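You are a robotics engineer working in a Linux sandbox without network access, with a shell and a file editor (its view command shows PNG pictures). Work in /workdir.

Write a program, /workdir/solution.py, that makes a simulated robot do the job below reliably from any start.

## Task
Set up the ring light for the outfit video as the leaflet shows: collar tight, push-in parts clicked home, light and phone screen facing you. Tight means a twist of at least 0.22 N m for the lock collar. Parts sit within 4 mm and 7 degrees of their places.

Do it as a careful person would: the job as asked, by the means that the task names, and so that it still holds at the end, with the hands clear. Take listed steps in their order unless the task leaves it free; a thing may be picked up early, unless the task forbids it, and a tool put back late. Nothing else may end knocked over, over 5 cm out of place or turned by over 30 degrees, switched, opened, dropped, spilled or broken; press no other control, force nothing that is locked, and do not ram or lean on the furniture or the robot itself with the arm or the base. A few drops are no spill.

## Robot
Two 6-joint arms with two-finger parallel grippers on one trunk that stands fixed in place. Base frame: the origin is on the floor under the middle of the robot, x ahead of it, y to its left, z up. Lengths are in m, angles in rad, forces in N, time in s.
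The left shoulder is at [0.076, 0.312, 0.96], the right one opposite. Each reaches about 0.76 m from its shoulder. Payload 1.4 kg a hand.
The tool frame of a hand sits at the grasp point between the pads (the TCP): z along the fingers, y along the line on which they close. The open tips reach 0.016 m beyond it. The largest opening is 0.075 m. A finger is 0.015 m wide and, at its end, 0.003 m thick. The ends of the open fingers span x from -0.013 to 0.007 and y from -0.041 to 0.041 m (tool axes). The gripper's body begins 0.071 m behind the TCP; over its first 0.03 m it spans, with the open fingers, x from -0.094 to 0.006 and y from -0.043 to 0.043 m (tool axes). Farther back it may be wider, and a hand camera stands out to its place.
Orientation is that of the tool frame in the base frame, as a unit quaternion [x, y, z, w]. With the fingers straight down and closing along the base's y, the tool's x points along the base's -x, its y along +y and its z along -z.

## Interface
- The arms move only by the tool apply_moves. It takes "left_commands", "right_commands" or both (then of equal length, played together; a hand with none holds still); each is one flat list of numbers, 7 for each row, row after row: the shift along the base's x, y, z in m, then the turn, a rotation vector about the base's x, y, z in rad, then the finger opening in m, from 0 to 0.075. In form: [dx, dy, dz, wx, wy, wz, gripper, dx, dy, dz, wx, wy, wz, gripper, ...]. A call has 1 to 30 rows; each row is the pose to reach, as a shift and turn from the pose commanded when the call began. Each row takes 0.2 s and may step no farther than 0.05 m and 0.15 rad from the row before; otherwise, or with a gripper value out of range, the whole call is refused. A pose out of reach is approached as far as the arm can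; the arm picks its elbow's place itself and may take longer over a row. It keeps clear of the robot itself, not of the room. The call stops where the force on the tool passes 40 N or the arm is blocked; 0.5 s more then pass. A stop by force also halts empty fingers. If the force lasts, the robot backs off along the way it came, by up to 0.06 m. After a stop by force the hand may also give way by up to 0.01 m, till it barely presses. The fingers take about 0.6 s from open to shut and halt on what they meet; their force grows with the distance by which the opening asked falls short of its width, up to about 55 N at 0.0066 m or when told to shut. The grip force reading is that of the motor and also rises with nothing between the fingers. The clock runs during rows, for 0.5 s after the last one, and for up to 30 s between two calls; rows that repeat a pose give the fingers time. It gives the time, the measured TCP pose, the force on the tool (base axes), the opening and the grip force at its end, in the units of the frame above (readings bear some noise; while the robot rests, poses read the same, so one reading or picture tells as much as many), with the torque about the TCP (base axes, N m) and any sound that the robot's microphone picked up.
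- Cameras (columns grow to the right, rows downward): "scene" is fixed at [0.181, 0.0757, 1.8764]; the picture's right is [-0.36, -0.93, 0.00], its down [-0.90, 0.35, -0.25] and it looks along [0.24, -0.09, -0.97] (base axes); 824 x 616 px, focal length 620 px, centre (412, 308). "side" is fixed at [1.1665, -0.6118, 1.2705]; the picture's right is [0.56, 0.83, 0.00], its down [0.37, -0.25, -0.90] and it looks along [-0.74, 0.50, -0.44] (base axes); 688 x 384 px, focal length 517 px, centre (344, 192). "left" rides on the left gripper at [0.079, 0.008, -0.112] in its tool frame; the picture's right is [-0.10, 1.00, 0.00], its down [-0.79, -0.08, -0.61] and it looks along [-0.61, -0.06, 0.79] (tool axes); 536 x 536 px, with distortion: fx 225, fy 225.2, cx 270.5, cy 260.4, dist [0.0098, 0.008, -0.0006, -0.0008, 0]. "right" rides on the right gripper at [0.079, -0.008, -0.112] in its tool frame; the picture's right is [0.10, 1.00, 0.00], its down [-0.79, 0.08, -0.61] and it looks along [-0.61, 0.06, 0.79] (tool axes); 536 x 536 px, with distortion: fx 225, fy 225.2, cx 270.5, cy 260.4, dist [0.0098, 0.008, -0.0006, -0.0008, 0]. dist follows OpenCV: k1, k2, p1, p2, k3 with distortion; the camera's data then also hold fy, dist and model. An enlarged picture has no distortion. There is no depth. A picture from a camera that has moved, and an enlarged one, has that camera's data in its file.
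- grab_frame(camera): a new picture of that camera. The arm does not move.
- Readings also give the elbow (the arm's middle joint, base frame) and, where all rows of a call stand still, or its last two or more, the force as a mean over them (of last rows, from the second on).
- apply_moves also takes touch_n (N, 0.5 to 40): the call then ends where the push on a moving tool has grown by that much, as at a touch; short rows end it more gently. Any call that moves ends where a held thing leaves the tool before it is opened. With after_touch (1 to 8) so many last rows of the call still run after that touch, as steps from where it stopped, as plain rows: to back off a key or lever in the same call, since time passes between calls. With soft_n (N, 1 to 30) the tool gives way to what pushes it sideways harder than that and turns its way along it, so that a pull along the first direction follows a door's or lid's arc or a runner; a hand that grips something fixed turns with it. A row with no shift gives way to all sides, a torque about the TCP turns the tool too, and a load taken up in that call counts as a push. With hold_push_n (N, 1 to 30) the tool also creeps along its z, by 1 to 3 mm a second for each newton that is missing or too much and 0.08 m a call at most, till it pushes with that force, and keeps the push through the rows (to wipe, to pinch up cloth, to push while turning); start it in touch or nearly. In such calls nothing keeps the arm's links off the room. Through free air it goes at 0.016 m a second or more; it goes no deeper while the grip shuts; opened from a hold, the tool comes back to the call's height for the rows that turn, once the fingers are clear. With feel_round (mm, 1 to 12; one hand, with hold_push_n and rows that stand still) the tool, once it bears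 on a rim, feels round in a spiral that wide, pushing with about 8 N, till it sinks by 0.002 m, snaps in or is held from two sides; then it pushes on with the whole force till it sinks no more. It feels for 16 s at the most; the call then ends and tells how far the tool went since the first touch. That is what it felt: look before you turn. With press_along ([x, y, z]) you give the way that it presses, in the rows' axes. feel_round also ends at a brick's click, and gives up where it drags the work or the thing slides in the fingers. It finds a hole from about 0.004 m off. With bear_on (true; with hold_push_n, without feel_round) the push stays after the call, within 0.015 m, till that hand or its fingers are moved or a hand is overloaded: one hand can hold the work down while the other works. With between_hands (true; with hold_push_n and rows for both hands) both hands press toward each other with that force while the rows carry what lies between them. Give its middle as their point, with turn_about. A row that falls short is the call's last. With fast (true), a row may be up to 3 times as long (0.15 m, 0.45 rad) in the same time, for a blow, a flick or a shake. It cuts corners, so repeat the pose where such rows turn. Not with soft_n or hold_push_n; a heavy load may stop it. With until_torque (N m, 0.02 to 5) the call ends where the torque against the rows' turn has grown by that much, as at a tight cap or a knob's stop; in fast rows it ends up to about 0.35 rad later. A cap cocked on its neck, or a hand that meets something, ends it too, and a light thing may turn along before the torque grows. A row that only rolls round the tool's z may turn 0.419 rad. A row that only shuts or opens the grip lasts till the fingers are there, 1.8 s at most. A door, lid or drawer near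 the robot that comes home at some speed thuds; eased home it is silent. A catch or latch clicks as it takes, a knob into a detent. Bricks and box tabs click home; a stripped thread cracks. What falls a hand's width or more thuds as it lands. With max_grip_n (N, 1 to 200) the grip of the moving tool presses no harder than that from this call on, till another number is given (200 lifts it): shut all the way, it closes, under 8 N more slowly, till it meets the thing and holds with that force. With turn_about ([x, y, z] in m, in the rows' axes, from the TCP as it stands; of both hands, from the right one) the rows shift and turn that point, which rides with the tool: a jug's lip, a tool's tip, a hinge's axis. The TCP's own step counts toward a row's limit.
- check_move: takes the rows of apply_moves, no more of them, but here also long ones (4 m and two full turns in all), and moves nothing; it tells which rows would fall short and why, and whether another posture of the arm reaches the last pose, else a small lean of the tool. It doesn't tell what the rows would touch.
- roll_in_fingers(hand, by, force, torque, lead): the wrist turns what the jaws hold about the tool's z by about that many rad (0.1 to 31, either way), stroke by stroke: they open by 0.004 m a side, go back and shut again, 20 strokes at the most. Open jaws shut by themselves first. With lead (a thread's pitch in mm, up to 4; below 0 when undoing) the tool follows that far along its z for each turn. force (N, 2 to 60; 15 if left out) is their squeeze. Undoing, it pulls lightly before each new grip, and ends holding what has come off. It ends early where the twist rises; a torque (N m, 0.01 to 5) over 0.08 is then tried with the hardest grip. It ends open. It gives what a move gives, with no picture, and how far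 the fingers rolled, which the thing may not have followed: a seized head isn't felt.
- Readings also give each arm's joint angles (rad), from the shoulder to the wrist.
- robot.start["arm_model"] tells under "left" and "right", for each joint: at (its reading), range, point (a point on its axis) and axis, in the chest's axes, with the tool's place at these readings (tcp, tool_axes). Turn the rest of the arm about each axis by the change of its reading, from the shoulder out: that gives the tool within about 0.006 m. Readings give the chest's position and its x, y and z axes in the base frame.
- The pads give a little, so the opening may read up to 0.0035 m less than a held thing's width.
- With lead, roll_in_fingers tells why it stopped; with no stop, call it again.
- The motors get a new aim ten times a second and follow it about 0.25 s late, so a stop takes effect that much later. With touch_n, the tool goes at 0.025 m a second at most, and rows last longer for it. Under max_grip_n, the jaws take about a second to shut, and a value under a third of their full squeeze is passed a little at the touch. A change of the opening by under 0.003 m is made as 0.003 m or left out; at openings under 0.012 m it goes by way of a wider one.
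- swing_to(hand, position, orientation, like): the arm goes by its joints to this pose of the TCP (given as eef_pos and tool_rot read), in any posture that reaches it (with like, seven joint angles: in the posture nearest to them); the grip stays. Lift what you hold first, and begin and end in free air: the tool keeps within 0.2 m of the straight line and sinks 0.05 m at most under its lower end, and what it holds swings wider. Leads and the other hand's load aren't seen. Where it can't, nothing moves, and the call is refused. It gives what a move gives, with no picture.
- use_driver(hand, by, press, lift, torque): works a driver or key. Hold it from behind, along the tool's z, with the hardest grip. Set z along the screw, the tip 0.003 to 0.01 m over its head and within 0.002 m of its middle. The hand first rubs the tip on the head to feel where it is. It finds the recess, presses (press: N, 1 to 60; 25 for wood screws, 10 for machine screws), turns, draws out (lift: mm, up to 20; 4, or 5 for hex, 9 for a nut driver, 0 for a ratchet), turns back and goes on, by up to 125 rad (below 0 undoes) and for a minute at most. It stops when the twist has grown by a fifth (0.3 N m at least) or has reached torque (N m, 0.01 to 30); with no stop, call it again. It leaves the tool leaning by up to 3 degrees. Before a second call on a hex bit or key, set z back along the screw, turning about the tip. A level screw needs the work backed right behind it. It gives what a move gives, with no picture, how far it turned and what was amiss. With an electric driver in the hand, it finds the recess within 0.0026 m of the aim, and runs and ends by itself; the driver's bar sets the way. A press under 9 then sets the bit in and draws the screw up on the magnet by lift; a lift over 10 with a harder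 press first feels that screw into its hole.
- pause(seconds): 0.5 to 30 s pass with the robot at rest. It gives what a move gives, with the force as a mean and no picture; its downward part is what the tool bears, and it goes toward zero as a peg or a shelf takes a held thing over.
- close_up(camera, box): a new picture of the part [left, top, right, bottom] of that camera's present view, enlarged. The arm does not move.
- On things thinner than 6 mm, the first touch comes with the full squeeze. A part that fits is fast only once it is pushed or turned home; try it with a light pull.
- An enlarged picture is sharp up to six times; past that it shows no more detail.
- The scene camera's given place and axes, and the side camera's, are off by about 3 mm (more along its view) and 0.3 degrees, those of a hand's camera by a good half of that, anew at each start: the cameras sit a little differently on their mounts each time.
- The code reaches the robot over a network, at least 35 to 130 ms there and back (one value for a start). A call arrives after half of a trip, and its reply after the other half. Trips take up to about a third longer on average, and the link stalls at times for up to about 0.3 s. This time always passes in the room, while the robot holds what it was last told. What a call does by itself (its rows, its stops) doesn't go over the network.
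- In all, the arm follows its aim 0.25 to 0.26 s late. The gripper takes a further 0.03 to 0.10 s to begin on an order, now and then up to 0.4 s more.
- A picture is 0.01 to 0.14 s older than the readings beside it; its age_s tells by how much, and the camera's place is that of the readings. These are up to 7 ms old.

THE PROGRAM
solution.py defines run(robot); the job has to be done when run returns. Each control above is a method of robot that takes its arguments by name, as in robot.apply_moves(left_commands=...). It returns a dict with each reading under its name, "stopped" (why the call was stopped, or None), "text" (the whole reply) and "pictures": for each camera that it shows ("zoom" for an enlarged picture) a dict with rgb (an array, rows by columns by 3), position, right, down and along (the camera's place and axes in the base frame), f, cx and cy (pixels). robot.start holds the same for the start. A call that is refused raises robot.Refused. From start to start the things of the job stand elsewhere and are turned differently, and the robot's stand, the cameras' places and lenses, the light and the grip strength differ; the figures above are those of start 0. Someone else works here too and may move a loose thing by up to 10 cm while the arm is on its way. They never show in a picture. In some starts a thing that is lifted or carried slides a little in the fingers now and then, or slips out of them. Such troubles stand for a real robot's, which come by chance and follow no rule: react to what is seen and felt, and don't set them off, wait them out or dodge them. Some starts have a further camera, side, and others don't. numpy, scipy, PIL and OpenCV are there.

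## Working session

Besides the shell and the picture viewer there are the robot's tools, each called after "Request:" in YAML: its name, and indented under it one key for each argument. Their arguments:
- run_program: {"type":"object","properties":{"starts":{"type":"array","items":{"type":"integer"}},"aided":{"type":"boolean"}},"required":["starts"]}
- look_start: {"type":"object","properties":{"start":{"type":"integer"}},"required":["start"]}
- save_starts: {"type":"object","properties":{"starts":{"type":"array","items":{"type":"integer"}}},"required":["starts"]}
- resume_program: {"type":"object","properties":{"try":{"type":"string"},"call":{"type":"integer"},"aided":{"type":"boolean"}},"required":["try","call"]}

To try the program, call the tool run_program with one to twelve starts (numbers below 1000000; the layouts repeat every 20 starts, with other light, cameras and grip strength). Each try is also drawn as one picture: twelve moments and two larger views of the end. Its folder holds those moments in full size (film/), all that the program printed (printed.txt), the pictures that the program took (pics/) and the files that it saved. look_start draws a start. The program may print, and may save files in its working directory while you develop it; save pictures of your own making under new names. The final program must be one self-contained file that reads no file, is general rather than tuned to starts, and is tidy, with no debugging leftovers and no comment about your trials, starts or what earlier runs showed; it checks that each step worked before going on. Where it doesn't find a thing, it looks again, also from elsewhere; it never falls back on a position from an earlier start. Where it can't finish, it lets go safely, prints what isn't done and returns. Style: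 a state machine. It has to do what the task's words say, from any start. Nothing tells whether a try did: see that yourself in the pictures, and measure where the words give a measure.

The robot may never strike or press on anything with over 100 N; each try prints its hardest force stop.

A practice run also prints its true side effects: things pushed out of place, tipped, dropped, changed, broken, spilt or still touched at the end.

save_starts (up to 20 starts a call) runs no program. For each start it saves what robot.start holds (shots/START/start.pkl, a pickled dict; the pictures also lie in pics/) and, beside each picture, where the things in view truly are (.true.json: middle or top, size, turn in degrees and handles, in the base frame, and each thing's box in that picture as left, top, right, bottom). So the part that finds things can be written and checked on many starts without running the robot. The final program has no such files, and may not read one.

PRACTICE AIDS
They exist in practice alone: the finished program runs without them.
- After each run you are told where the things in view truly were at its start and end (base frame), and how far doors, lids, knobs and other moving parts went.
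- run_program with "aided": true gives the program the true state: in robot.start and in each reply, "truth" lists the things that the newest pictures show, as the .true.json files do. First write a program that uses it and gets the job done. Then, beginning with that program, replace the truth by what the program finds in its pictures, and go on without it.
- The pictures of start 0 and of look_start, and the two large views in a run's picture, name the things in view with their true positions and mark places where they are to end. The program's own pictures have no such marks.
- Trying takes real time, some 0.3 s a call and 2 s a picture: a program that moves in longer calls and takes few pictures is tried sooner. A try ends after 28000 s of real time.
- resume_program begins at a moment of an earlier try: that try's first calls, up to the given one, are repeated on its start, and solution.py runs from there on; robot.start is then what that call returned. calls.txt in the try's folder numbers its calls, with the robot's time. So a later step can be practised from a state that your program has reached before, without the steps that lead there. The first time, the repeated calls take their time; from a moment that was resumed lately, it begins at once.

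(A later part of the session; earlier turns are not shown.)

```bash
cd /workdir/dev; rm -rf ../runs/043_start77/{pics,fit} ../runs/043_start69/{pics,fit}; grep -a -l "hold_push_n" ../runs/03[5-9]*/log.txt ../runs/04*/log.txt | head; grep -a -h -B1 -A3 "hold_push_n" ../runs/03[7-9]*/log.txt ../runs/040*/log.txt | cut -c1-220 | head -50
```

```text
../runs/037_start26/log.txt
../runs/037_start30/log.txt
../runs/039_start42/log.txt
../runs/039_start47/log.txt
../runs/039_start51/log.txt
../runs/039_start55/log.txt
../runs/040_start41/log.txt
../runs/040_start58/log.txt
../runs/040_start62/log.txt
#611 SAYS ['heard: snap']
#611   move right 9 push press at [ 480. -106.  970.] short [ 3.7 -6.2 10.2] 2.0deg F [ 2. -0. 24.] w32.0 push [ -0.  -0. -21.] {'hold_push_n': 26.0, 'press_along': [0, 0, -1]}
#615   move right 8 line let_go at [ 467. -119. 1025.] short [-0.1  0.3  3.1] 0.2deg F [ 0.  0. -1.] w50.1
#615 PRESSED True
#615 STATE inspect ring light t 1046.1 wall 1523
--
#670 SAYS ['heard: snap']
#670   move right 10 push press at [481. -26. 975.] short [ 2.5 -0.9  7. ] 1.2deg F [ 3.  2. 21.] w31.3 push [ -0.  -0. -19.] {'hold_push_n': 20.0, 'press_along': [0, 0, -1]}
#674   move right 8 line let_go at [ 468.  -38. 1028.] short [-0.2  1.1  4. ] 0.7deg F [ 0.  0. -2.] w49.3
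#674 PRESSED True
#674 STATE inspect ring light t 1134.9 wall 1593
--
#1043 SAYS ['heard: snap']
#1043   move right 10 push press at [472. -25. 972.] short [ 5.  -4.8  9.7] 2.3deg F [ 3.  1. 21.] w31.9 push [ -0.  -0. -20.] {'hold_push_n': 20.0, 'press_along': [0, 0, -1]}
#1047   move right 8 line let_go at [ 459.  -37. 1025.] short [0.4 1.8 3.8] 0.4deg F [-1. -2. -2.] w49.9
#1047 PRESSED True
#1047 STATE inspect ring light t 1539.3 wall 2312
--
#1032 SAYS ['heard: snap']
#1032   move right 10 push press at [ 526. -142.  845.] short [2.8 0.1 7.7] 0.9deg F [-1. -0. 26.] w20.5 push [ -0.  -0. -24.] {'hold_push_n': 26.0, 'press_along': [0, 0, -1]}
#1036   move right 8 line let_go at [ 523. -154.  900.] short [ 1.6 -0.9  3.4] 0.5deg F [-1.  1. -2.] w38.6
#1036 PRESSED True
#1036 STATE inspect microphone t 1581.4 wall 2486
--
#1126   move right 4 push press at [ 530.   -8. 1008.] short [ 2.2 -2.4  2.8] 0.6deg F [ 2.  2. 10.] w31.9 push [-0. -0. -7.]
#1127   move right 10 push press at [ 530.   -9. 1005.] short [ 2.1 -0.3  4.4] 0.4deg F [ 1.  2. 14.] w31.9 push [ -0.  -0. -12.] {'hold_push_n': 14.0, 'press_along': [0, 0, -1]}
#1128 SAYS ['heard: snap']
#1128   move right 9 push press at [ 530.   -9. 1002.] short [ 2.1 -0.3  7.4] 0.3deg F [-1. -1. 20.] w31.9 push [ -0.  -0. -12.] {'hold_push_n': 20.0, 'press_along': [0, 0, -1]}
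#1132   move right 8 line let_go at [ 505.  -27. 1050.] short [-3.4  0.4  0.3] 0.1deg F [5. 4. 1.] w50.0
#1132 PRESSED True
#1132 STATE inspect ring light t 1734.2 wall 2684
--
#736 SAYS ['heard: snap']
#736   move right 10 push press at [ 473.  -49. 1004.] short [ 3.5 -0.   6.7] 0.8deg F [-0.  1. 20.] w31.9 push [ -0.  -0. -18.] {'hold_push_n': 20.0, 'press_along': [0, 0, -1]}
#740   move right 8 line let_go at [ 444.  -46. 1049.] short [-1.5 -0.2  3.9] 0.6deg F [ 1. -1. -2.] w49.8
#740 PRESSED True
#740 STATE inspect ring light t 1140.5 wall 1614
--
#456 SAYS ['heard: snap']
#456   move left 10 push press at [508.  35. 873.] short [3.  0.5 4.8] 0.5deg F [-2.  1. 18.] w26.9 push [ -0.  -0. -17.] {'hold_push_n': 20.0, 'press_along': [0, 0, -1]}
#460   move left 8 line let_go at [483.  37. 921.] short [ 0.6 -0.3  3.7] 0.7deg F [ 1.  1. -2.] w45.1
#460 PRESSED True
#460 STATE inspect cradle t 802.7 wall 1114
--
#620 SAYS ['heard: snap']
#620   move right 9 push press at [ 507. -106. 1004.] short [ 1.  -0.9  7.3] 0.6deg F [ 2.  1. 20.] w32.0 push [ -0.  -0. -16.] {'hold_push_n': 20.0, 'press_along': [0, 0, -1]}
#624   move right 8 line let_go at [ 476. -110. 1049.] short [0.3 0.5 3.2] 0.4deg F [ 0.  0. -3.] w49.9
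#624 PRESSED True
#624 STATE inspect ring light t 1057.7 wall 1457
--
```

```bash
cd /workdir/dev; grep -a "^#6[3-9] \|^#10[0-4] " ../runs/043_start67/log.txt | cut -c1-260; grep -a "^#11[0-9] " ../runs/043_start76/log.txt | cut -c1-200; for r in ../runs/040_*; do tail -1 $r/log.txt; done; cat ../src/j_screw.py
```

```text
#63   move left 2 settle grip at [497.  51. 780.] short [-1.7  1.1 -0.5] 0.5deg F [-1.  1. -0.] w46.2
#63   settle [-1.38  1.15 -1.11  5.82  3.62 -1.62] [0 0 0 1 0 0] [0.   0.   0.   8.83 0.   0.  ]
#64   move left 2 settle grip at [496.  52. 780.] short [-0.2  0.8 -0.5] 0.1deg F [-1.  0. -0.] w46.2
#64   settle [-0.27  0.5  -1.07  0.37 -2.32 -0.02] [0 0 0 0 0 1] [0.   0.   0.   0.   0.   4.11]
#66   move left 6 drag drag_along at [506.  77. 780.] short [ 3.6  4.5 -0.5] 1.0deg F [-3. -4.  1.] w30.7 push [4. 2. 0.]
#67   left base ok  q0.69 s0 n509 moved [ 1.3 -0.3 -0.2] 3.9deg err [ 0.7  3.8 -0.5] cpu0.2
#67 SLIDE miss [ -4.4    3.31 -52.44] tilt [ 0.   -0.01  1.  ] z 0.7280142726181824 False
#68 SAYS ['stopped in row 6 (left hand): the force on the tool passed its limit at 40 N (the readings are from after the stop); the commanded pose is now the measured one']
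#69   move left 6 drag drag_along at [531.  86. 780.] short [17.2  2.9 -0. ] 3.9deg F [-1.  1. -0.] w30.4 push [ 5. -0.  0.]
#101   move right 6 drag drag_along at [539.  89. 780.] short [14.4 -1.1  0.8] 4.0deg F [-2.  1.  2.] w31.4 push [ 5. -1.  0.]
#102   right base ok  q0.68 s1 n503 moved [ 5.  -3.4  2.1] 8.7deg err [ 1.2 -0.6  0.4] cpu0.4
#102 SLIDE miss [  -1.63    4.14 -173.79] tilt [-0.  0.  1.] z 0.7289082997278662 False
#103 SAYS ['stopped in row 6 (right hand): the arm was blocked; the commanded pose is now the measured one']
#104   move right 6 drag drag_along at [566.  89. 779.] short [ 32.2 -17.6   2.1] 10.1deg F [ 4.  2. -1.] w30.0 push [ 4. -3.  0.]
#110   move left 6 drag drag_along at [498. -50. 785.] short [15.4 19.7 -5.2] 5.5deg F [-11.   0.   7.] w30.7 push [3. 4. 0.]
#111   left base ok  q0.70 s0 n577 moved [-0.8  2.5 -2.4] 2.3deg err [-6.9  4.9  0.1] cpu0.2
#111 SLIDE miss [ -8.42  13.58 219.18] tilt [-0.   -0.01  1.  ] z 0.7286155064860345 False
#112   move left 5 drag drag_along at [520. -31. 787.] short [15.6 36.3 -7.3] 7.0deg F [-8. -5.  5.] w29.0 push [1. 4. 0.]
#113   left base ok  q0.70 s1 n573 moved [-3.3  2.3 -2. ] 2.2deg err [-7.   7.3 -0.3] cpu0.2
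#113 SLIDE miss [-14.09  12.3  253.13] tilt [ 0.   -0.02  1.  ] z 0.7282012046062797 False
#114   move left 5 drag drag_along at [543.   2. 791.] short [  4.8  43.9 -11.8] 6.5deg F [-11.  -6.   6.] w26.2 push [0. 5. 0.]
#115   left base ok  q0.69 s2 n561 moved [-5.3  3.3 -3.9] 3.5deg err [-7.7  7.3 -1. ] cpu0.2
#115 SLIDE miss [-11.59   4.07 288.72] tilt [ 0.   -0.02  1.  ] z 0.7275027593009817 True
#118   move left 8 line let_go at [517.  15. 834.] short [-0.7 -1.   2.8] 0.2deg F [ 6. -4. -2.] w44.2
#119   left base ok  q0.69 s2 n609 moved [4.6 4.  1.9] 3.6deg err [-11.5   0.4   0.6] cpu0.2
#119 SETBACK the left arm finds no clear way in ['place_base', 'slide', 'park', 'travel', 'route']
#119 STATE recover battery t 158.1 wall 230
#828 END wall 1907
#714 END wall 1699
#745 END wall 1627
#718 END wall 1612
#499 SETBACK no grip reaches the remote in ['fetch', 'plan_leg', 'leg']
#729 END wall 1689
#799 END wall 1943
#887 END wall 2014
# ---------------------------------------------------------------------------------------------------------------------
# Screwing the collar down, stroke by stroke

STROKE_STEP = PI / 24
LONGEST_STROKE = 20
GENTLE_STROKE = 1.7
MOST_STROKES = 45
COLLAR_DOWN = .0863
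COLLAR_WIDTH = .037
COLLAR_JAWS = .056
TIGHT_READING = .42


def collar_grips(yaws, tilt):
    """Tool poses about the collar's foot that keep the fingertips above the crossbar."""
    return shift((.0065 + .007 * abs(np.sin(tilt))) * UP) @ turn(2, yaws) @ turn(1, PI - tilt) @ shift(-FINGERTIP)


def plan_stroke(world, foot):
    """The arm, lean and yaws of a long and easy clockwise stroke round a point."""
    yaws, offers = np.arange(3 * PI / 2, -3 * PI / 2, -STROKE_STEP), []
    for arm, tilt in itertools.product(world.arms, np.radians([0, 10, 20, 30])):
        tools = shift(foot) @ collar_grips(yaws, tilt)
        strains = np.maximum(strain(arm.solve(tools)), strain(arm.solve(raised(tools, .02))))
        for count in range(4, LONGEST_STROKE + 1, 2):
            costs = np.lib.stride_tricks.sliding_window_view(strains, count + 1).max(1) + 40 / count + 4 * tilt
            offers += [(costs[k], arm, tilt, yaws[k:k + count + 1]) for k in np.argsort(costs)[:6] if np.isfinite(costs[k])]
    clouds = {arm: world.obstacles(without=[thing for thing in world.things if thing.kind is COLLAR]) for arm in world.arms}
    for _, arm, tilt, yaws in sorted(offers, key=lambda offer: offer[0]):
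        if all(world.arm_gap(arm, q, clouds[arm], .05) > .003 for q in arm.solve(shift(foot) @ collar_grips(yaws[::2], tilt))):
            return arm, tilt, yaws
    raise Setback('no hand can turn the collar')


def bears_twist(arm, foot):
    """Lean on the gripped collar with a set torque; whether the wrist's reading stays well above tight."""
    steady, lead = 0, TIGHT_READING + .18
    for _ in range(14):
        arm.drag = np.array([0, 0, 0, 0, 0, 1.])
        if arm.follow([arm.q] * 3, pushes=[wrench(ORIGIN, foot, -UP * lead)] * 3, free=False):
            break
        reading = (arm.torque + cross(arm.pose()[:3, 3] - foot, arm.force))[2]
        log('TWIST', reading, arm.width)
        steady = steady + 1 if reading > TIGHT_READING and abs(arm.width - COLLAR_WIDTH) < .004 else 0
        if steady == 2:
            return True
        lead += .02 * (reading < TIGHT_READING + .03)
    return False


def screw_down(world, collar):
    """Run the collar down its thread, the last turn slowly, until it is tight on the crossbar."""
    base = collar.parent

    def foot():
        return apply(base.pose(), np.array(POST) * MM + collar.local[2, 3] * UP)

    def tool(yaw, height=0.):
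        return shift(foot() + height * UP) @ collar_grips(yaw, tilt)

    arm, tilt, yaws = plan_stroke(world, foot())
    world.park(world.other(arm))
    world.travel(arm, arm.solve(tool(yaws[0], .04)), COLLAR_JAWS)
    stopped, heights = None, []
    for _ in range(MOST_STROKES):
        collar.loosen([.1, .1, .7], .2)
        base.loosen([.5, .5, .1], [.1, .1, .5])
        if collar not in world.look(arm.camera, base, collar):
            raise Setback('the collar is not on its thread')
        heights.append(collar.local[2, 3] - COLLAR_DOWN)
        log('COLLAR', heights[-1] * 1e3, stopped)
        gentle = bool(stopped) or heights[-1] < .0016
        arm.line(tool(yaws[0]), .008)
        arm.settle(tool(yaws[0]), .002, .0015, .03, tries=2)
        arm.work_fingers(0., max_grip_n=200. if gentle else 20.)
        stroke = np.linspace(yaws[0], max(yaws[-1], yaws[0] - GENTLE_STROKE), 30) if gentle else yaws
        stalled = len(heights) > 3 and heights[-4] - heights[-1] < .0005
        tight = False
        if abs(arm.width - COLLAR_WIDTH) < .004:
            pushes = [wrench(-3 * UP * (stalled and heights[-1] > .006), foot())] * len(stroke[1:])
            stopped = arm.follow(arm.solve(tool(stroke[1:])), pushes=pushes, free=False, until_torque=.3 if gentle else .2)
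            tight = gentle and (stopped or stalled) and heights[-1] < .0025 and bears_twist(arm, foot())
        arm.work_fingers(COLLAR_JAWS)
        if tight:
            arm.line(raised(arm.pose(), .05), .01)
            return
        turned = (yaws[0] - heading(arm.pose() @ turn(1, PI)) + 1) % (2 * PI) - 1
        arm.follow(arm.solve(tool(np.linspace(yaws[0] - turned, yaws[0], 2 + int(abs(turned) / STROKE_STEP)), .004)))
    raise Setback('the collar does not tighten')
```

```bash
cd /workdir/src; wc -l *; cat i_slide*
```

```text
   167 a_math.py
   367 b_shapes.py
   344 c_world.py
   219 d_arm.py
   250 e_scene.py
   206 f_plan.py
   284 g_find.py
   293 h_work.py
   257 i_slide.py
    89 j_screw.py
   249 k_job.py
  2725 total
# ---------------------------------------------------------------------------------------------------------------------
# The base is too heavy to lift, so it is slid and turned by its post. Its places are (x, y, yaw) on the board.

PLATE = np.array([.13, .075])
SWEEP_ROOM = .016
WORK_ROOM = .022
FEET = box((-115, 115), (-60, 60), (0,))
FELT_EDGE = .163
SAFE_EDGE = .14
END_LIFT = .006
LONGEST_LIFT_LEAD = .082
SLIDE_FRICTION = 9.
FRICTION_RADIUS = .1
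SWING_TOLLS = {.06: 0., .03: 3.}


def on_board(world, places):
    return world.board.pose() @ shift(places * [1, 1, 0]) @ turn(2, places[..., 2])


def board_place(world, T):
    local = inv(world.board.pose()) @ T
    return np.r_[local[:2, 3], heading(local)]


def stretch(way):
    """How far a change of place takes the plate's rim."""
    return norm(way[..., :2]) + FRICTION_RADIUS * abs(way[..., 2])


def course_through(*places, spacing=.012):
    legs = [np.linspace(a, b, int(stretch(b - a) / spacing) + 2)[1:] for a, b in zip(places, places[1:]) if stretch(b - a) > MM]
    return np.concatenate([[places[0]], *legs])


def swing(pivot, yaw, radius):
    """Places that bring the plate round to the front about a point near its front edge, so that the post is pulled, not wrung."""
    yaws = np.linspace(yaw, 0, int(abs(yaw) / .22) + 2)
    return np.c_[pivot[:2] + radius * np.c_[-np.sin(yaws), np.cos(yaws)], yaws]


def plate_gaps(places, points):
    """Distances of points on the board from the plate, at each of its places."""
    away = points[:, :2] - places[:, None, :2]
    c, s = np.cos(places[:, 2:]), np.sin(places[:, 2:])
    local = np.stack([c * away[..., 0] + s * away[..., 1], c * away[..., 1] - s * away[..., 0]], -1)
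    return norm((abs(local) - PLATE + .012).clip(0)) - .012


def feet_across(places):
    """How far each foot stands from the board's middle line, at each place."""
    return abs(places[..., 1:2] + np.stack([np.sin(places[..., 2]), np.cos(places[..., 2])], -1) @ FEET[:, :2].T)


def overhang(places):
    return max(feet_across(places).max() - SAFE_EDGE, 0)


def caught(place):
    """Whether a foot hangs over the board's edge, where it would drag the board along."""
    return feet_across(place).max() > FELT_EDGE


def swept_points(world, course):
    """Points over all the floor that the plate passes on its course."""
    x, y = np.meshgrid(np.linspace(-1, 1, 24), np.linspace(-1, 1, 16))
    plate = np.c_[np.c_[x.ravel(), y.ravel()] * (PLATE + SWEEP_ROOM), np.full(x.size, .012)]
    return apply(on_board(world, course[::-2]), plate).reshape(-1, 3)


def working_cost(world, places):
    """How awkward the arms will find a base that stands at these places."""
    T = on_board(world, places)
    post, socket = (apply(T, np.array([[x, POST[1], 0]]) * MM)[:, 0, :2] for x in (0, -SOCKET))
    reaches = np.c_[norm(post - world.right.shoulder[:2]) - .45, norm(socket - world.left.shoulder[:2]) - .52,
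                    norm(post - world.left.shoulder[:2]) - .61].clip(0)
    return reaches @ [25, 15, 25] + reaches ** 2 @ [250, 100, 250]


def slide_plan(world, base):
    """The cheapest course that brings the base round to the front and within easy reach, and the things in its way."""
    start, back = board_place(world, base.pose()), inv(world.board.pose())
    others = [thing for thing in world.things if thing.known and thing is not base and not thing.rides_on(base)]
    outlines = []
    for thing in others:
        points = apply(back @ thing.pose(), thing.shape.cloud)
        points = points[points[:, 2] > .003]
        outlines.append(points[np.unique(np.round(points[:, :2] / .008), axis=0, return_index=True)[1]])
    points, firsts = np.concatenate(outlines), np.cumsum([0] + [len(outline) for outline in outlines[:-1]])
    prices = np.array([{CROSSBAR: 4.}.get(thing.kind, 1.5 if thing.kind.loose else 1e3) + 3 * thing.moves for thing in others])
    leeway = plate_gaps(start[None], points)[0] - .003

    def met(places, room):
        return np.logical_or.reduceat((plate_gaps(places, points) < np.minimum(room, leeway)).any(0), firsts)

    def swept(*places):
        return met(course_through(*places, spacing=.025), SWEEP_ROOM)

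    if caught(start):
        inside = start - [0, np.sign(start[1]) * overhang(start), 0]
        return course_through(start, inside), list(itertools.compress(others, swept(start, inside)))

    def grid(xs, ys):
        return np.array([(x, y, 0) for x in xs for y in ys]) * MM

    goals = np.r_[grid(range(10, 200, 15), range(-78, 50, 15)), [np.clip(start * [1, 1, 0], [0, -.095, 0], [.2, .06, 0])]]
    crowding = np.logical_or.reduceat(plate_gaps(goals, points) < WORK_ROOM * (goals != goals[-1]).any(1)[:, None] * .3
                                      + WORK_ROOM * .7, firsts, 1)
    goal_costs = working_cost(world, goals)
    likely = np.argsort(goal_costs + crowding @ prices)[:40]
    pivots = list(grid(range(-25, 141, 25), range(-85, 16, 20))) if abs(start[2]) > .15 else []
    turns, offers = [], []
    for radius, yaw in itertools.product(SWING_TOLLS, (start[2], start[2] - np.sign(start[2]) * 2 * PI)):
        for pivot in [start - swing(ORIGIN, yaw, radius)[0], *pivots] if abs(yaw) < 4 else []:
            places = np.r_[[np.r_[start[:2], yaw]], swing(pivot, yaw, radius)]
            before = swept(*places)
            toll = abs(yaw) * (SWING_TOLLS[radius] + .2 * working_cost(world, places[1:]).mean() + 60 * overhang(places[1:]))
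            toll += 600 * max(overhang(course_through(*places)) - max(overhang(start), .012), 0)
            toll += 2 * stretch(np.diff(places, axis=0)).sum()
            if before @ prices < 1e3:
                offers += [(toll + 2 * stretch(goals[k] - places[-1]) + goal_costs[k], before | crowding[k], len(turns), goals[k])
                           for k in likely]
                turns.append(places)

    @lru_cache(None)
    def parking_cost(bar, n):
        """The crossbar is so long that a turn has to leave it a place to lie."""
        keep_out = swept_points(world, course_through(*turns[n]))
        return 2 * min(free_places(world, bar, [bar.kind.lying(bar.pose())], (0, PI / 2), 1, keep_out)[1], default=20)

    best = np.inf, None, None
    for cost, hit, n, goal in sorted(offers, key=lambda offer: offer[0] + offer[1] @ prices):
        if cost + hit @ prices >= best[0]:
            break
        hit = hit | swept(turns[n][-1], goal)
        cost += hit @ prices + sum(parking_cost(thing, n) for thing in itertools.compress(others, hit) if thing.kind is CROSSBAR)
        best = min(best, (cost, hit, (*turns[n], goal)), key=lambda offer: offer[0])
    if best[0] > 1e3:
        raise Setback('the base is hemmed in')
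    return course_through(*best[2]), list(itertools.compress(others, best[1]))


def teeters(world, thing):
    """Whether a thing lies so near an edge that a jolt to the board might tip it or roll it off."""
    if thing.parent or thing.moves > 2:
        return False
    T, half = inv(world.board.pose()) @ thing.pose(), BOARD.shape.high[:2]
    middle = apply(T, thing.shape.middle)[:2]
    if thing.kind is CROSSBAR:
        return middle[1] < -.14 and T[2, :3] @ thing.kind.lying(T) < .99
    rolls = thing.kind.round and abs(T[2, 2]) < .3
    return rolls and (abs(middle) < half).all() and (abs(middle) + .012 * abs(T[1::-1, 2]) > half).any()


def slide_grip(world, base, course):
    """The arm and grip that take the base farthest along its course, and how many places of it they cover."""
    grips, widths, costs, _ = base.kind.grips
    spanning = (costs == 0) & (-.78 < grips[:, 2, 2]) & (grips[:, 2, 2] < -.3)
    grips, widths = grips[spanning] @ shift(.006 * UP), widths[spanning]
    tools = on_board(world, course)[:, None] @ grips
    cloud, offers = world.obstacles(without=[thing for thing in world.things if thing is base or thing.rides_on(base)]), []
    for arm in world.arms:
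        strains = strain(arm.solve(tools))
        strains[0] = np.maximum(strains[0], strain(arm.solve(backed(tools[0], STAND_OFF))))
        covered = np.logical_and.accumulate(strains < 4.5)
        for k in np.flatnonzero(covered[1]):
            count = covered[:, k].sum()
            cost = strains[:count, k].mean() + world.snag_costs(tools[0, k]) - count - 8 * (count == len(course))
            offers.append((cost, arm, k, count))
    found = []
    for cost, arm, k, count in sorted(offers, key=lambda offer: offer[0]):
        if found and cost > min(offer[0] for offer in found):
            break

        def clear(T, opening=widths[k]):
            return world.gap(arm.body(arm.true_links(arm.solve(T)), opening), cloud) > .012

        if clear(backed(tools[0, k], STAND_OFF), OPEN):
            cut = next((n for n in range(count) if not clear(tools[n, k])), count)
            while cut > 1 and not (np.isfinite(strain(arm.solve(backed(tools[cut - 1, k], STAND_OFF))))
                                   and clear(backed(tools[cut - 1, k], STAND_OFF), OPEN)):
                cut -= 1
            if cut > 1:
                found.append((cost + count - cut + 8 * (cut < count == len(course)), Leg(arm, grips[k], widths[k]), cut))
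    if not found:
        raise Setback('no grip can slide the base')
    return min(found, key=lambda offer: offer[0])[1:]


def drag(hands, base, leg, places, lag):
    """Drag the gripped base through a few places, leading it by its friction and its lag. Returns whether it went freely."""
    world, arm = hands.world, leg.arm
    ways = np.diff(places, axis=0)[[*range(len(places) - 1), -1]]
    aims = on_board(world, np.r_[places[1:], places[-1:]] + np.outer(np.linspace(0, 1, len(places) + 1)[1:] ** .5, lag))
    pushes = [wrench(world.board.pose()[:3, :2] @ way[:2], T[:3, 3], way[2] * FRICTION_RADIUS * UP)
              for T, way in zip(aims, unit(ways * [1, 1, FRICTION_RADIUS]) * SLIDE_FRICTION)]
    path = arm.solve(aims @ leg.grip)
    free = np.isfinite(strain(path)).all() and not arm.follow(path, pushes=pushes, free=False)
    base.loosen([4, 4, 4], [3, 3, 8], about=arm.pose()[:3, 3])
    hands.check_hold(arm)
    return free


def lift_in(hands, base, leg, course):
    """Bring caught feet back onto the board: draw the gripped base lightly inward, and lift that end harder till it comes."""
    arm, lift = leg.arm, 2.
    start, end = arm.pose(), FEET[feet_across(course[0]) > FELT_EDGE].mean(0)
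    way = np.diff(on_board(hands.world, course[[0, -1]])[:, :3, 3], axis=0)[0]
    for _ in range(20):
        moved = (arm.pose() - start)[:3, 3]
        q = arm.solve(shift(unit(way) * (moved @ unit(way) + .01) + END_LIFT * UP) @ start)
        push = wrench(lift * UP, apply(base.pose(), .4 * end)) + wrench(.25 * lift * unit(way), arm.pose()[:3, 3])
        lead = norm((arm.tool(q + arm.give(q, push)) - arm.tool(arm.q))[:3, 3])
        log('LIFT', lift, moved * 1e3, 'lead %.0f' % (lead * 1e3), arm.force, arm.torque)
        if moved @ unit(way) > norm(way) - .004 or arm.follow([q] * 2, pushes=[push] * 2, free=False):
            break
        lift += (moved[2] < END_LIFT and lead < LONGEST_LIFT_LEAD) * (1 + (lift < 8))
    else:
        push = NO_WRENCH
    arm.follow([arm.solve(raised(arm.pose(), -moved[2]))] * 6, pushes=np.outer(np.linspace(.8, 0, 6), push), free=False)
    base.loosen([4, 4, 4], [3, 3, 8], about=arm.pose()[:3, 3])
    hands.check_hold(arm)


def drag_along(hands, base, leg, course):
    """Take the gripped base along the course, a stretch at a time, for as long as it follows the hand."""
    world, arm = hands.world, leg.arm
    parts, lag = np.array_split(np.arange(1, len(course)), -(-len(course) // 5)), np.zeros(3)
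    for part in parts + [parts[-1][-1:]] * 2:
        if not drag(hands, base, leg, course[part[0] - 1:part[-1] + 1], lag):
            break
        place = board_place(world, base.pose())
        miss = course[part[-1]] - place
        miss[2] = (miss[2] + PI) % (2 * PI) - PI
        slipped = abs(arm.width - arm.held_width) > .0035 or (arm.pose() - base.pose() @ leg.grip)[2, 3] > .009
        log('SLIDE miss', miss * 1e3, 'tilt', base.pose()[:3, 2], 'z', base.pose()[2, 3], slipped)
        arrived = part[-1] == len(course) - 1 and norm(miss[:2]) < .008 and abs(miss[2]) < .03
        if arrived or slipped or caught(place) or norm(miss[:2]) > .025 or abs(miss[2]) > .3:
            break
        lag = (lag + .7 * miss).clip([-.02, -.02, -.12], [.02, .02, .12])


def slide(hands, base, course):
    """Move the base as far along its course as one grip allows, and see where it and the board are then."""
    world = hands.world
    leg, count = slide_grip(world, base, course)
    hands.grip(base, leg)
    (lift_in if caught(course[0]) else drag_along)(hands, base, leg, course[:count])
    hands.let_go(leg.arm)
    base.put(on_board(world, board_place(world, base.pose())), [6, 6, .7], [.4, .4, 3])
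    for thing in world.things:
        if thing.known and not thing.parent and thing not in (base, world.leaflet):
            thing.loosen([4, 4, 0], [0, 0, .4])
    if not world.look(leg.arm.camera, base):
        raise Setback('the base is not where it was slid to')
    world.park(leg.arm)
    world.board.known = look_at_board(world, world.scene)
```

```bash
cd /workdir/src; cat k_job*; cat ../dev/x9.py; cat ../dev/build.py
```

```text
# ---------------------------------------------------------------------------------------------------------------------
# The job, as a state machine: each state does its piece of work and returns the next state

QUARTERS = np.arange(8) * PI / 4
MOST_SETBACKS = 8
MOST_STATES = 250
MOST_PRESSES = 3
PARTS = {'base': BASE, 'ring light': RING, 'phone': PHONE, 'cradle': CRADLE, 'crossbar': CROSSBAR, 'battery': BATTERY,
         'second battery': BATTERY, 'remote': REMOTE, 'collar': COLLAR, 'knob': KNOB, 'windshield': WINDSHIELD,
         'microphone': MICROPHONE}


class Assembly:
    def __init__(self, robot):
        self.world = world = World(robot)
        self.hands = Hands(world)
        self.parts = parts = {name: world.add(name, kind) for name, kind in PARTS.items()}
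        self.base = base = parts['base']
        self.seats = {
            parts['battery']: Seat(base, (*BAYS[0][:2], 17), .008),
            parts['second battery']: Seat(base, (*BAYS[1][:2], 17), .008),
            parts['remote']: Seat(base, (*DOCK[:2], 16), .0146, False),
            parts['knob']: Seat(base, (*PIN[:2], 16), .011),
            parts['crossbar']: Seat(base, (*POST[:2], 74.5), .0545, False),
            parts['collar']: Seat(base, (*POST[:2], 96), .033, False),
            parts['cradle']: Seat(parts['crossbar'], (-SOCKET, 0, 12), .014),
            parts['microphone']: Seat(parts['crossbar'], (SOCKET, 0, 12), .014),
            parts['windshield']: Seat(parts['microphone'], (0, 0, 46), .032),
            parts['ring light']: Seat(base, (*POST[:2], 111.5), .0175),
            parts['phone']: Seat(parts['cradle'], (0, 0, 17.6), .0228, False, .007, True)}
        self.done, self.doubts = set(), []
        self.stowed = self.calibrated = self.base_placed = self.clicked = False
        self.leg, self.setbacks, self.presses = None, 0, 0

    @property
    def part(self):
        """The next part in the leaflet's order."""
        return next((part for part in self.seats if part not in self.done), None)

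    @property
    def seat(self):
        return self.seats[self.part]

    def run(self):
        state, trouble = self.survey, 'it takes too many steps'
        for _ in range(MOST_STATES):
            try:
                state = state()
            except (Setback, self.world.robot.Refused) as setback:
                state, trouble = self.recover, setback
                self.setbacks += 1
                print(f'Setback: {trouble}.')
            if state is None or self.setbacks > MOST_SETBACKS:
                break
        if state:
            self.give_up(trouble)

    def survey(self):
        """With the arms out of the way, find all that isn't where it was last seen."""
        world = self.world
        if not self.stowed:
            self.stowed = True
            world.stow()
        for arm in world.arms:
            world.park(arm)
        if not world.board.known:
            find_room(world)
        for part in self.parts.values():
            if part.known and not part.parent and world.misses(part, 3):
                part.known = False
        if not self.base.known:
            self.base_placed = False
        seek(world, world.scene, self.parts.values())
        if self.base.known and not self.calibrated:
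            self.hands.calibrate(self.base)
            self.calibrated = True
        return self.choose if all(part.known for part in self.parts.values()) else self.search

    def search(self):
        """Look for what is missing with the hands' cameras, from one spot over the table after another."""
        world = self.world
        for spot in SEARCH_SPOTS:
            point = apply(world.board.pose(), np.array(spot))
            arm = world.visit(point, .3, lambda ways, _: 4 * ways[:, 2])
            if arm and not seek(world, arm.camera, self.parts.values()):
                return self.survey
        raise Setback('no camera finds the ' + ', '.join(name for name, part in self.parts.items() if not part.known))

    def choose(self):
        world = self.world
        if any(arm.held for arm in world.arms):
            return self.carry_on
        if something_moved(world, [part for part in self.parts.values() if not part.parent]):
            return self.survey
        if not self.base_placed:
            return self.place_base
        if not self.part:
            return self.review
        return self.inspect if self.part.parent else self.fetch

    def place_base(self):
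        """One step toward having the base face front within easy reach: clear its way, or slide it."""
        world, base = self.world, self.base
        course, in_the_way = slide_plan(world, base)
        if norm(course[0, :2] - course[-1, :2]) < .02 and abs(course[0, 2]) < .06 and not in_the_way:
            self.base_placed = True
            return self.choose
        to_clear = [part for part in self.parts.values() if teeters(world, part)] + in_the_way
        if not to_clear:
            slide(self.hands, base, course)
            return self.survey
        self.set_aside(to_clear[0], swept_points(world, course))
        return self.choose

    def plan_leg(self, thing, goals, *terms):
        """The next leg of a thing's way to one of the goals, or None if a neighbour that hindered it was moved instead."""
        world, plans = self.world, []
        tries = [{}] + [{'makeshift': True}] * (thing.kind.loose and thing.kind is not CROSSBAR)
        tries += [{**tries[-1], 'without': other} for other in self.parts.values()
                  if other.kind.loose and other not in (thing, self.base) and not other.parent and other.moves < 2 and thing.near(other)]
        for options in tries:
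            planner = Planner(world, thing, goals, *terms, **options)
            price = planner.solve(lambda: free_places(world, thing, thing.kind.rests, QUARTERS, 3))
            plans.append((price + (RELAY_COST + 3) * ('without' in options), planner, options.get('without')))
            if not planner.awkward():
                break
        _, planner, neighbour = min(plans, key=lambda plan: plan[0])
        if neighbour:
            return self.set_aside(neighbour, apply(thing.pose() @ planner.leg().grip, hand_hulls(OPEN).cloud))
        return planner.leg()

    def set_aside(self, thing, keep_out):
        world = self.world
        thing.moves += 1
        examine(world, thing)
        places, costs = free_places(world, thing, [thing.kind.lying(thing.pose())], np.arange(24) * PI / 12, 2, keep_out)
        leg = self.plan_leg(thing, places, LIFT, costs)
        if leg:
            self.hands.relay(thing, leg, places[leg.goal] if leg.stopover is None else leg.stopover)

    def seating(self):
        """The goals and terms for planning the present part's way into its seat."""
        return self.seat.pose() @ self.part.kind.symmetries, self.seat.depth + .03, 0., True

    def fetch(self):
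        """Take the part up: for its seat, or to set it down where a better grip can be had."""
        part = self.part
        if part.kind.loose:
            examine(self.world, part)
        leg = self.plan_leg(part, *self.seating())
        if leg and leg.stopover is None:
            self.hands.take(part, leg)
            self.leg = leg
            return self.insert
        if leg:
            self.hands.relay(part, leg, leg.stopover)
        return self.choose

    def carry_on(self):
        """A part is still in hand after a setback: try its seat again, or else put it down."""
        thing = next(arm.held for arm in self.world.arms if arm.held)
        if thing is self.part and self.base_placed and (self.setbacks % 2 or not thing.kind.loose):
            planner = Planner(self.world, thing, *self.seating())
            if np.isfinite(planner.solve()):
                self.leg = planner.leg()
                return self.insert
        self.hands.put_away(thing)
        return self.choose

    def insert(self):
        part, seat, arm = self.part, self.seat, self.leg.arm
        self.clicked, self.presses = self.hands.insert(arm, seat, part.kind.symmetries[self.leg.goal]), 0
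        self.hands.let_go(arm, seat)
        return self.inspect

    def inspect(self):
        """See whether the part sits in its seat, and whether it is home."""
        world, part, seat = self.world, self.part, self.seat
        arm = self.leg.arm
        seen = not arm.parked() and part in world.look(arm.camera, seat.host, part) or self.hands.second_look(part, seat.host)
        height = self.hands.height_over(part, seat)
        log('SEATED', part.name, seen, self.clicked, (inv(seat.host.pose()) @ part.pose())[:3, 3] * 1e3, 'tilt %.1f' % np.degrees(seat.offsets(part)[2]))
        if not seen or not (self.clicked or seat.holds(part)):
            part.hang_on(None)
            part.known = seen
            raise Setback(f'the {part.name} is not in its seat')
        if part.kind is COLLAR:
            return self.screw
        if not self.clicked and (seat.clicks or height > seat.slack) or seat.backrest and seat.lean(part) < -.05:
            if self.presses < MOST_PRESSES:
                return self.press
            self.doubts.append(f'the {part.name} ' + ('did not click' if seat.clicks else 'does not sit well'))
        return self.tick_off

    def press(self):
        self.clicked, self.leg = self.hands.press(self.part, self.seat)
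        self.presses += 1
        log('PRESSED', self.clicked)
        return self.inspect

    def screw(self):
        screw_down(self.world, self.part)
        return self.tick_off

    def tick_off(self):
        self.done.add(self.part)
        self.setbacks, self.world.snags = 0, []
        return self.choose

    def recover(self):
        """Get both hands clear of the work, keeping hold of what they still have, and look again."""
        for arm in self.world.arms:
            if not arm.parked():
                self.world.snags.append(arm.pose())
            if self.part and arm.held is self.part and self.seat.holds(self.part):
                self.clicked = self.world.clicked
                self.hands.let_go(arm, self.seat)
            self.hands.get_clear(arm)
        return self.survey

    def review(self):
        """With the hands clear, make sure that nothing has come off and that the stand faces front."""
        world = self.world
        for arm in world.arms:
            world.park(arm)
        chart = Chart(world, world.scene)
        for part in self.seats:
            if world.misses(part, 1) and not self.hands.second_look(part, part.parent):
                if not find(world, world.scene, part, chart.spots(part)) or part.parent:
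                    self.doubts.append(f'the {part.name} is not to be seen')
                    part.known = True
                else:
                    self.done.discard(part)
                    raise Setback(f'the {part.name} has come off')
        for arm in world.arms:
            world.park(arm)
        print('The stand is set up' + (', but ' + ' and '.join(self.doubts) if self.doubts else '') + '.')

    def give_up(self, trouble):
        """Put down what is held, draw the hands back and tell what is left."""
        for arm in self.world.arms:
            for step in (self.hands.get_clear, lambda arm: arm.held and self.hands.put_away(arm.held), self.world.park):
                with contextlib.suppress(Setback, self.world.robot.Refused):
                    step(arm)
        print(f'Stopped, as {trouble}. Not done:', ', '.join(part.name for part in self.seats if part not in self.done))


def run(robot):
    Assembly(robot).run()
def run(robot):
    if RESUME:
        A,name=unsnap(RESUME[0],Rec(robot,RESUME[1]));A.world.robot.moved=robot.start
        L=dict(globals(),A=A,name=name,w=A.world);exec(open('/workdir/dev/over.py').read(),L);name=L['name']
    else:
        A=Assembly(Rec(robot));name='survey'
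    STOP=open('/workdir/dev/stop.txt').read().split()
    state=getattr(A,name);w=A.world;n=0;t0=time.time()
    while state and len(A.done)<int(STOP[0]):
        if state.__name__ not in('choose','tick_off'): snap((A,state.__name__),'r%04d_%s'%(w.robot.n,state.__name__));log('STATE',state.__name__,A.part.name if A.part else '','t',w.robot.moved.get('clock'),'wall %.0f'%(time.time()-t0))
        try: state=state()
        except Exception as e:
            if not isinstance(e,Setback): log(traceback.format_exc());print(traceback.format_exc()[-600:]);return
            log('SETBACK',e,'in',[f.name for f in traceback.extract_tb(e.__traceback__)][1:]);print('SETBACK #%d'%w.robot.n,e);n+=1;A.setbacks+=1;state=A.recover
            if n>int(STOP[1]): return
    snap((A,'choose'),'r%04d_end'%w.robot.n);log('END wall %.0f'%(time.time()-t0))
"""join src/*.py -> dev/sol.py ; with an argument also write solution.py (final, or src + aid + dev/<name>.py); build.py xN RUN CALL: resume from that snapshot"""
import glob,sys
t='\n\n'.join(open(f).read() for f in sorted(glob.glob('/workdir/src/*.py')))
open('/workdir/dev/sol.py','w').write(t+'\nlog=print\n')
if len(sys.argv)>1:
    if sys.argv[1]=='final': open('/workdir/solution.py','w').write(''.join(l for l in t.splitlines(True) if not l.lstrip().startswith('log(')))
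    else:
        strip=lambda s:''.join(l for l in s.splitlines(True) if not l.startswith(('from sol import','from aid import')))
        res=None
        if len(sys.argv)>3: res=(glob.glob(f'/workdir/runs/{sys.argv[2]}*/snap/r{int(sys.argv[3]):04d}*')[0],int(sys.argv[3]));print(res)
        open('/workdir/solution.py','w').write(t+'\n\n'+strip(open('/workdir/dev/aid.py').read())+f'\n\nRESUME={res!r}\n'+strip(open(f'/workdir/dev/{sys.argv[1]}.py').read()))
```

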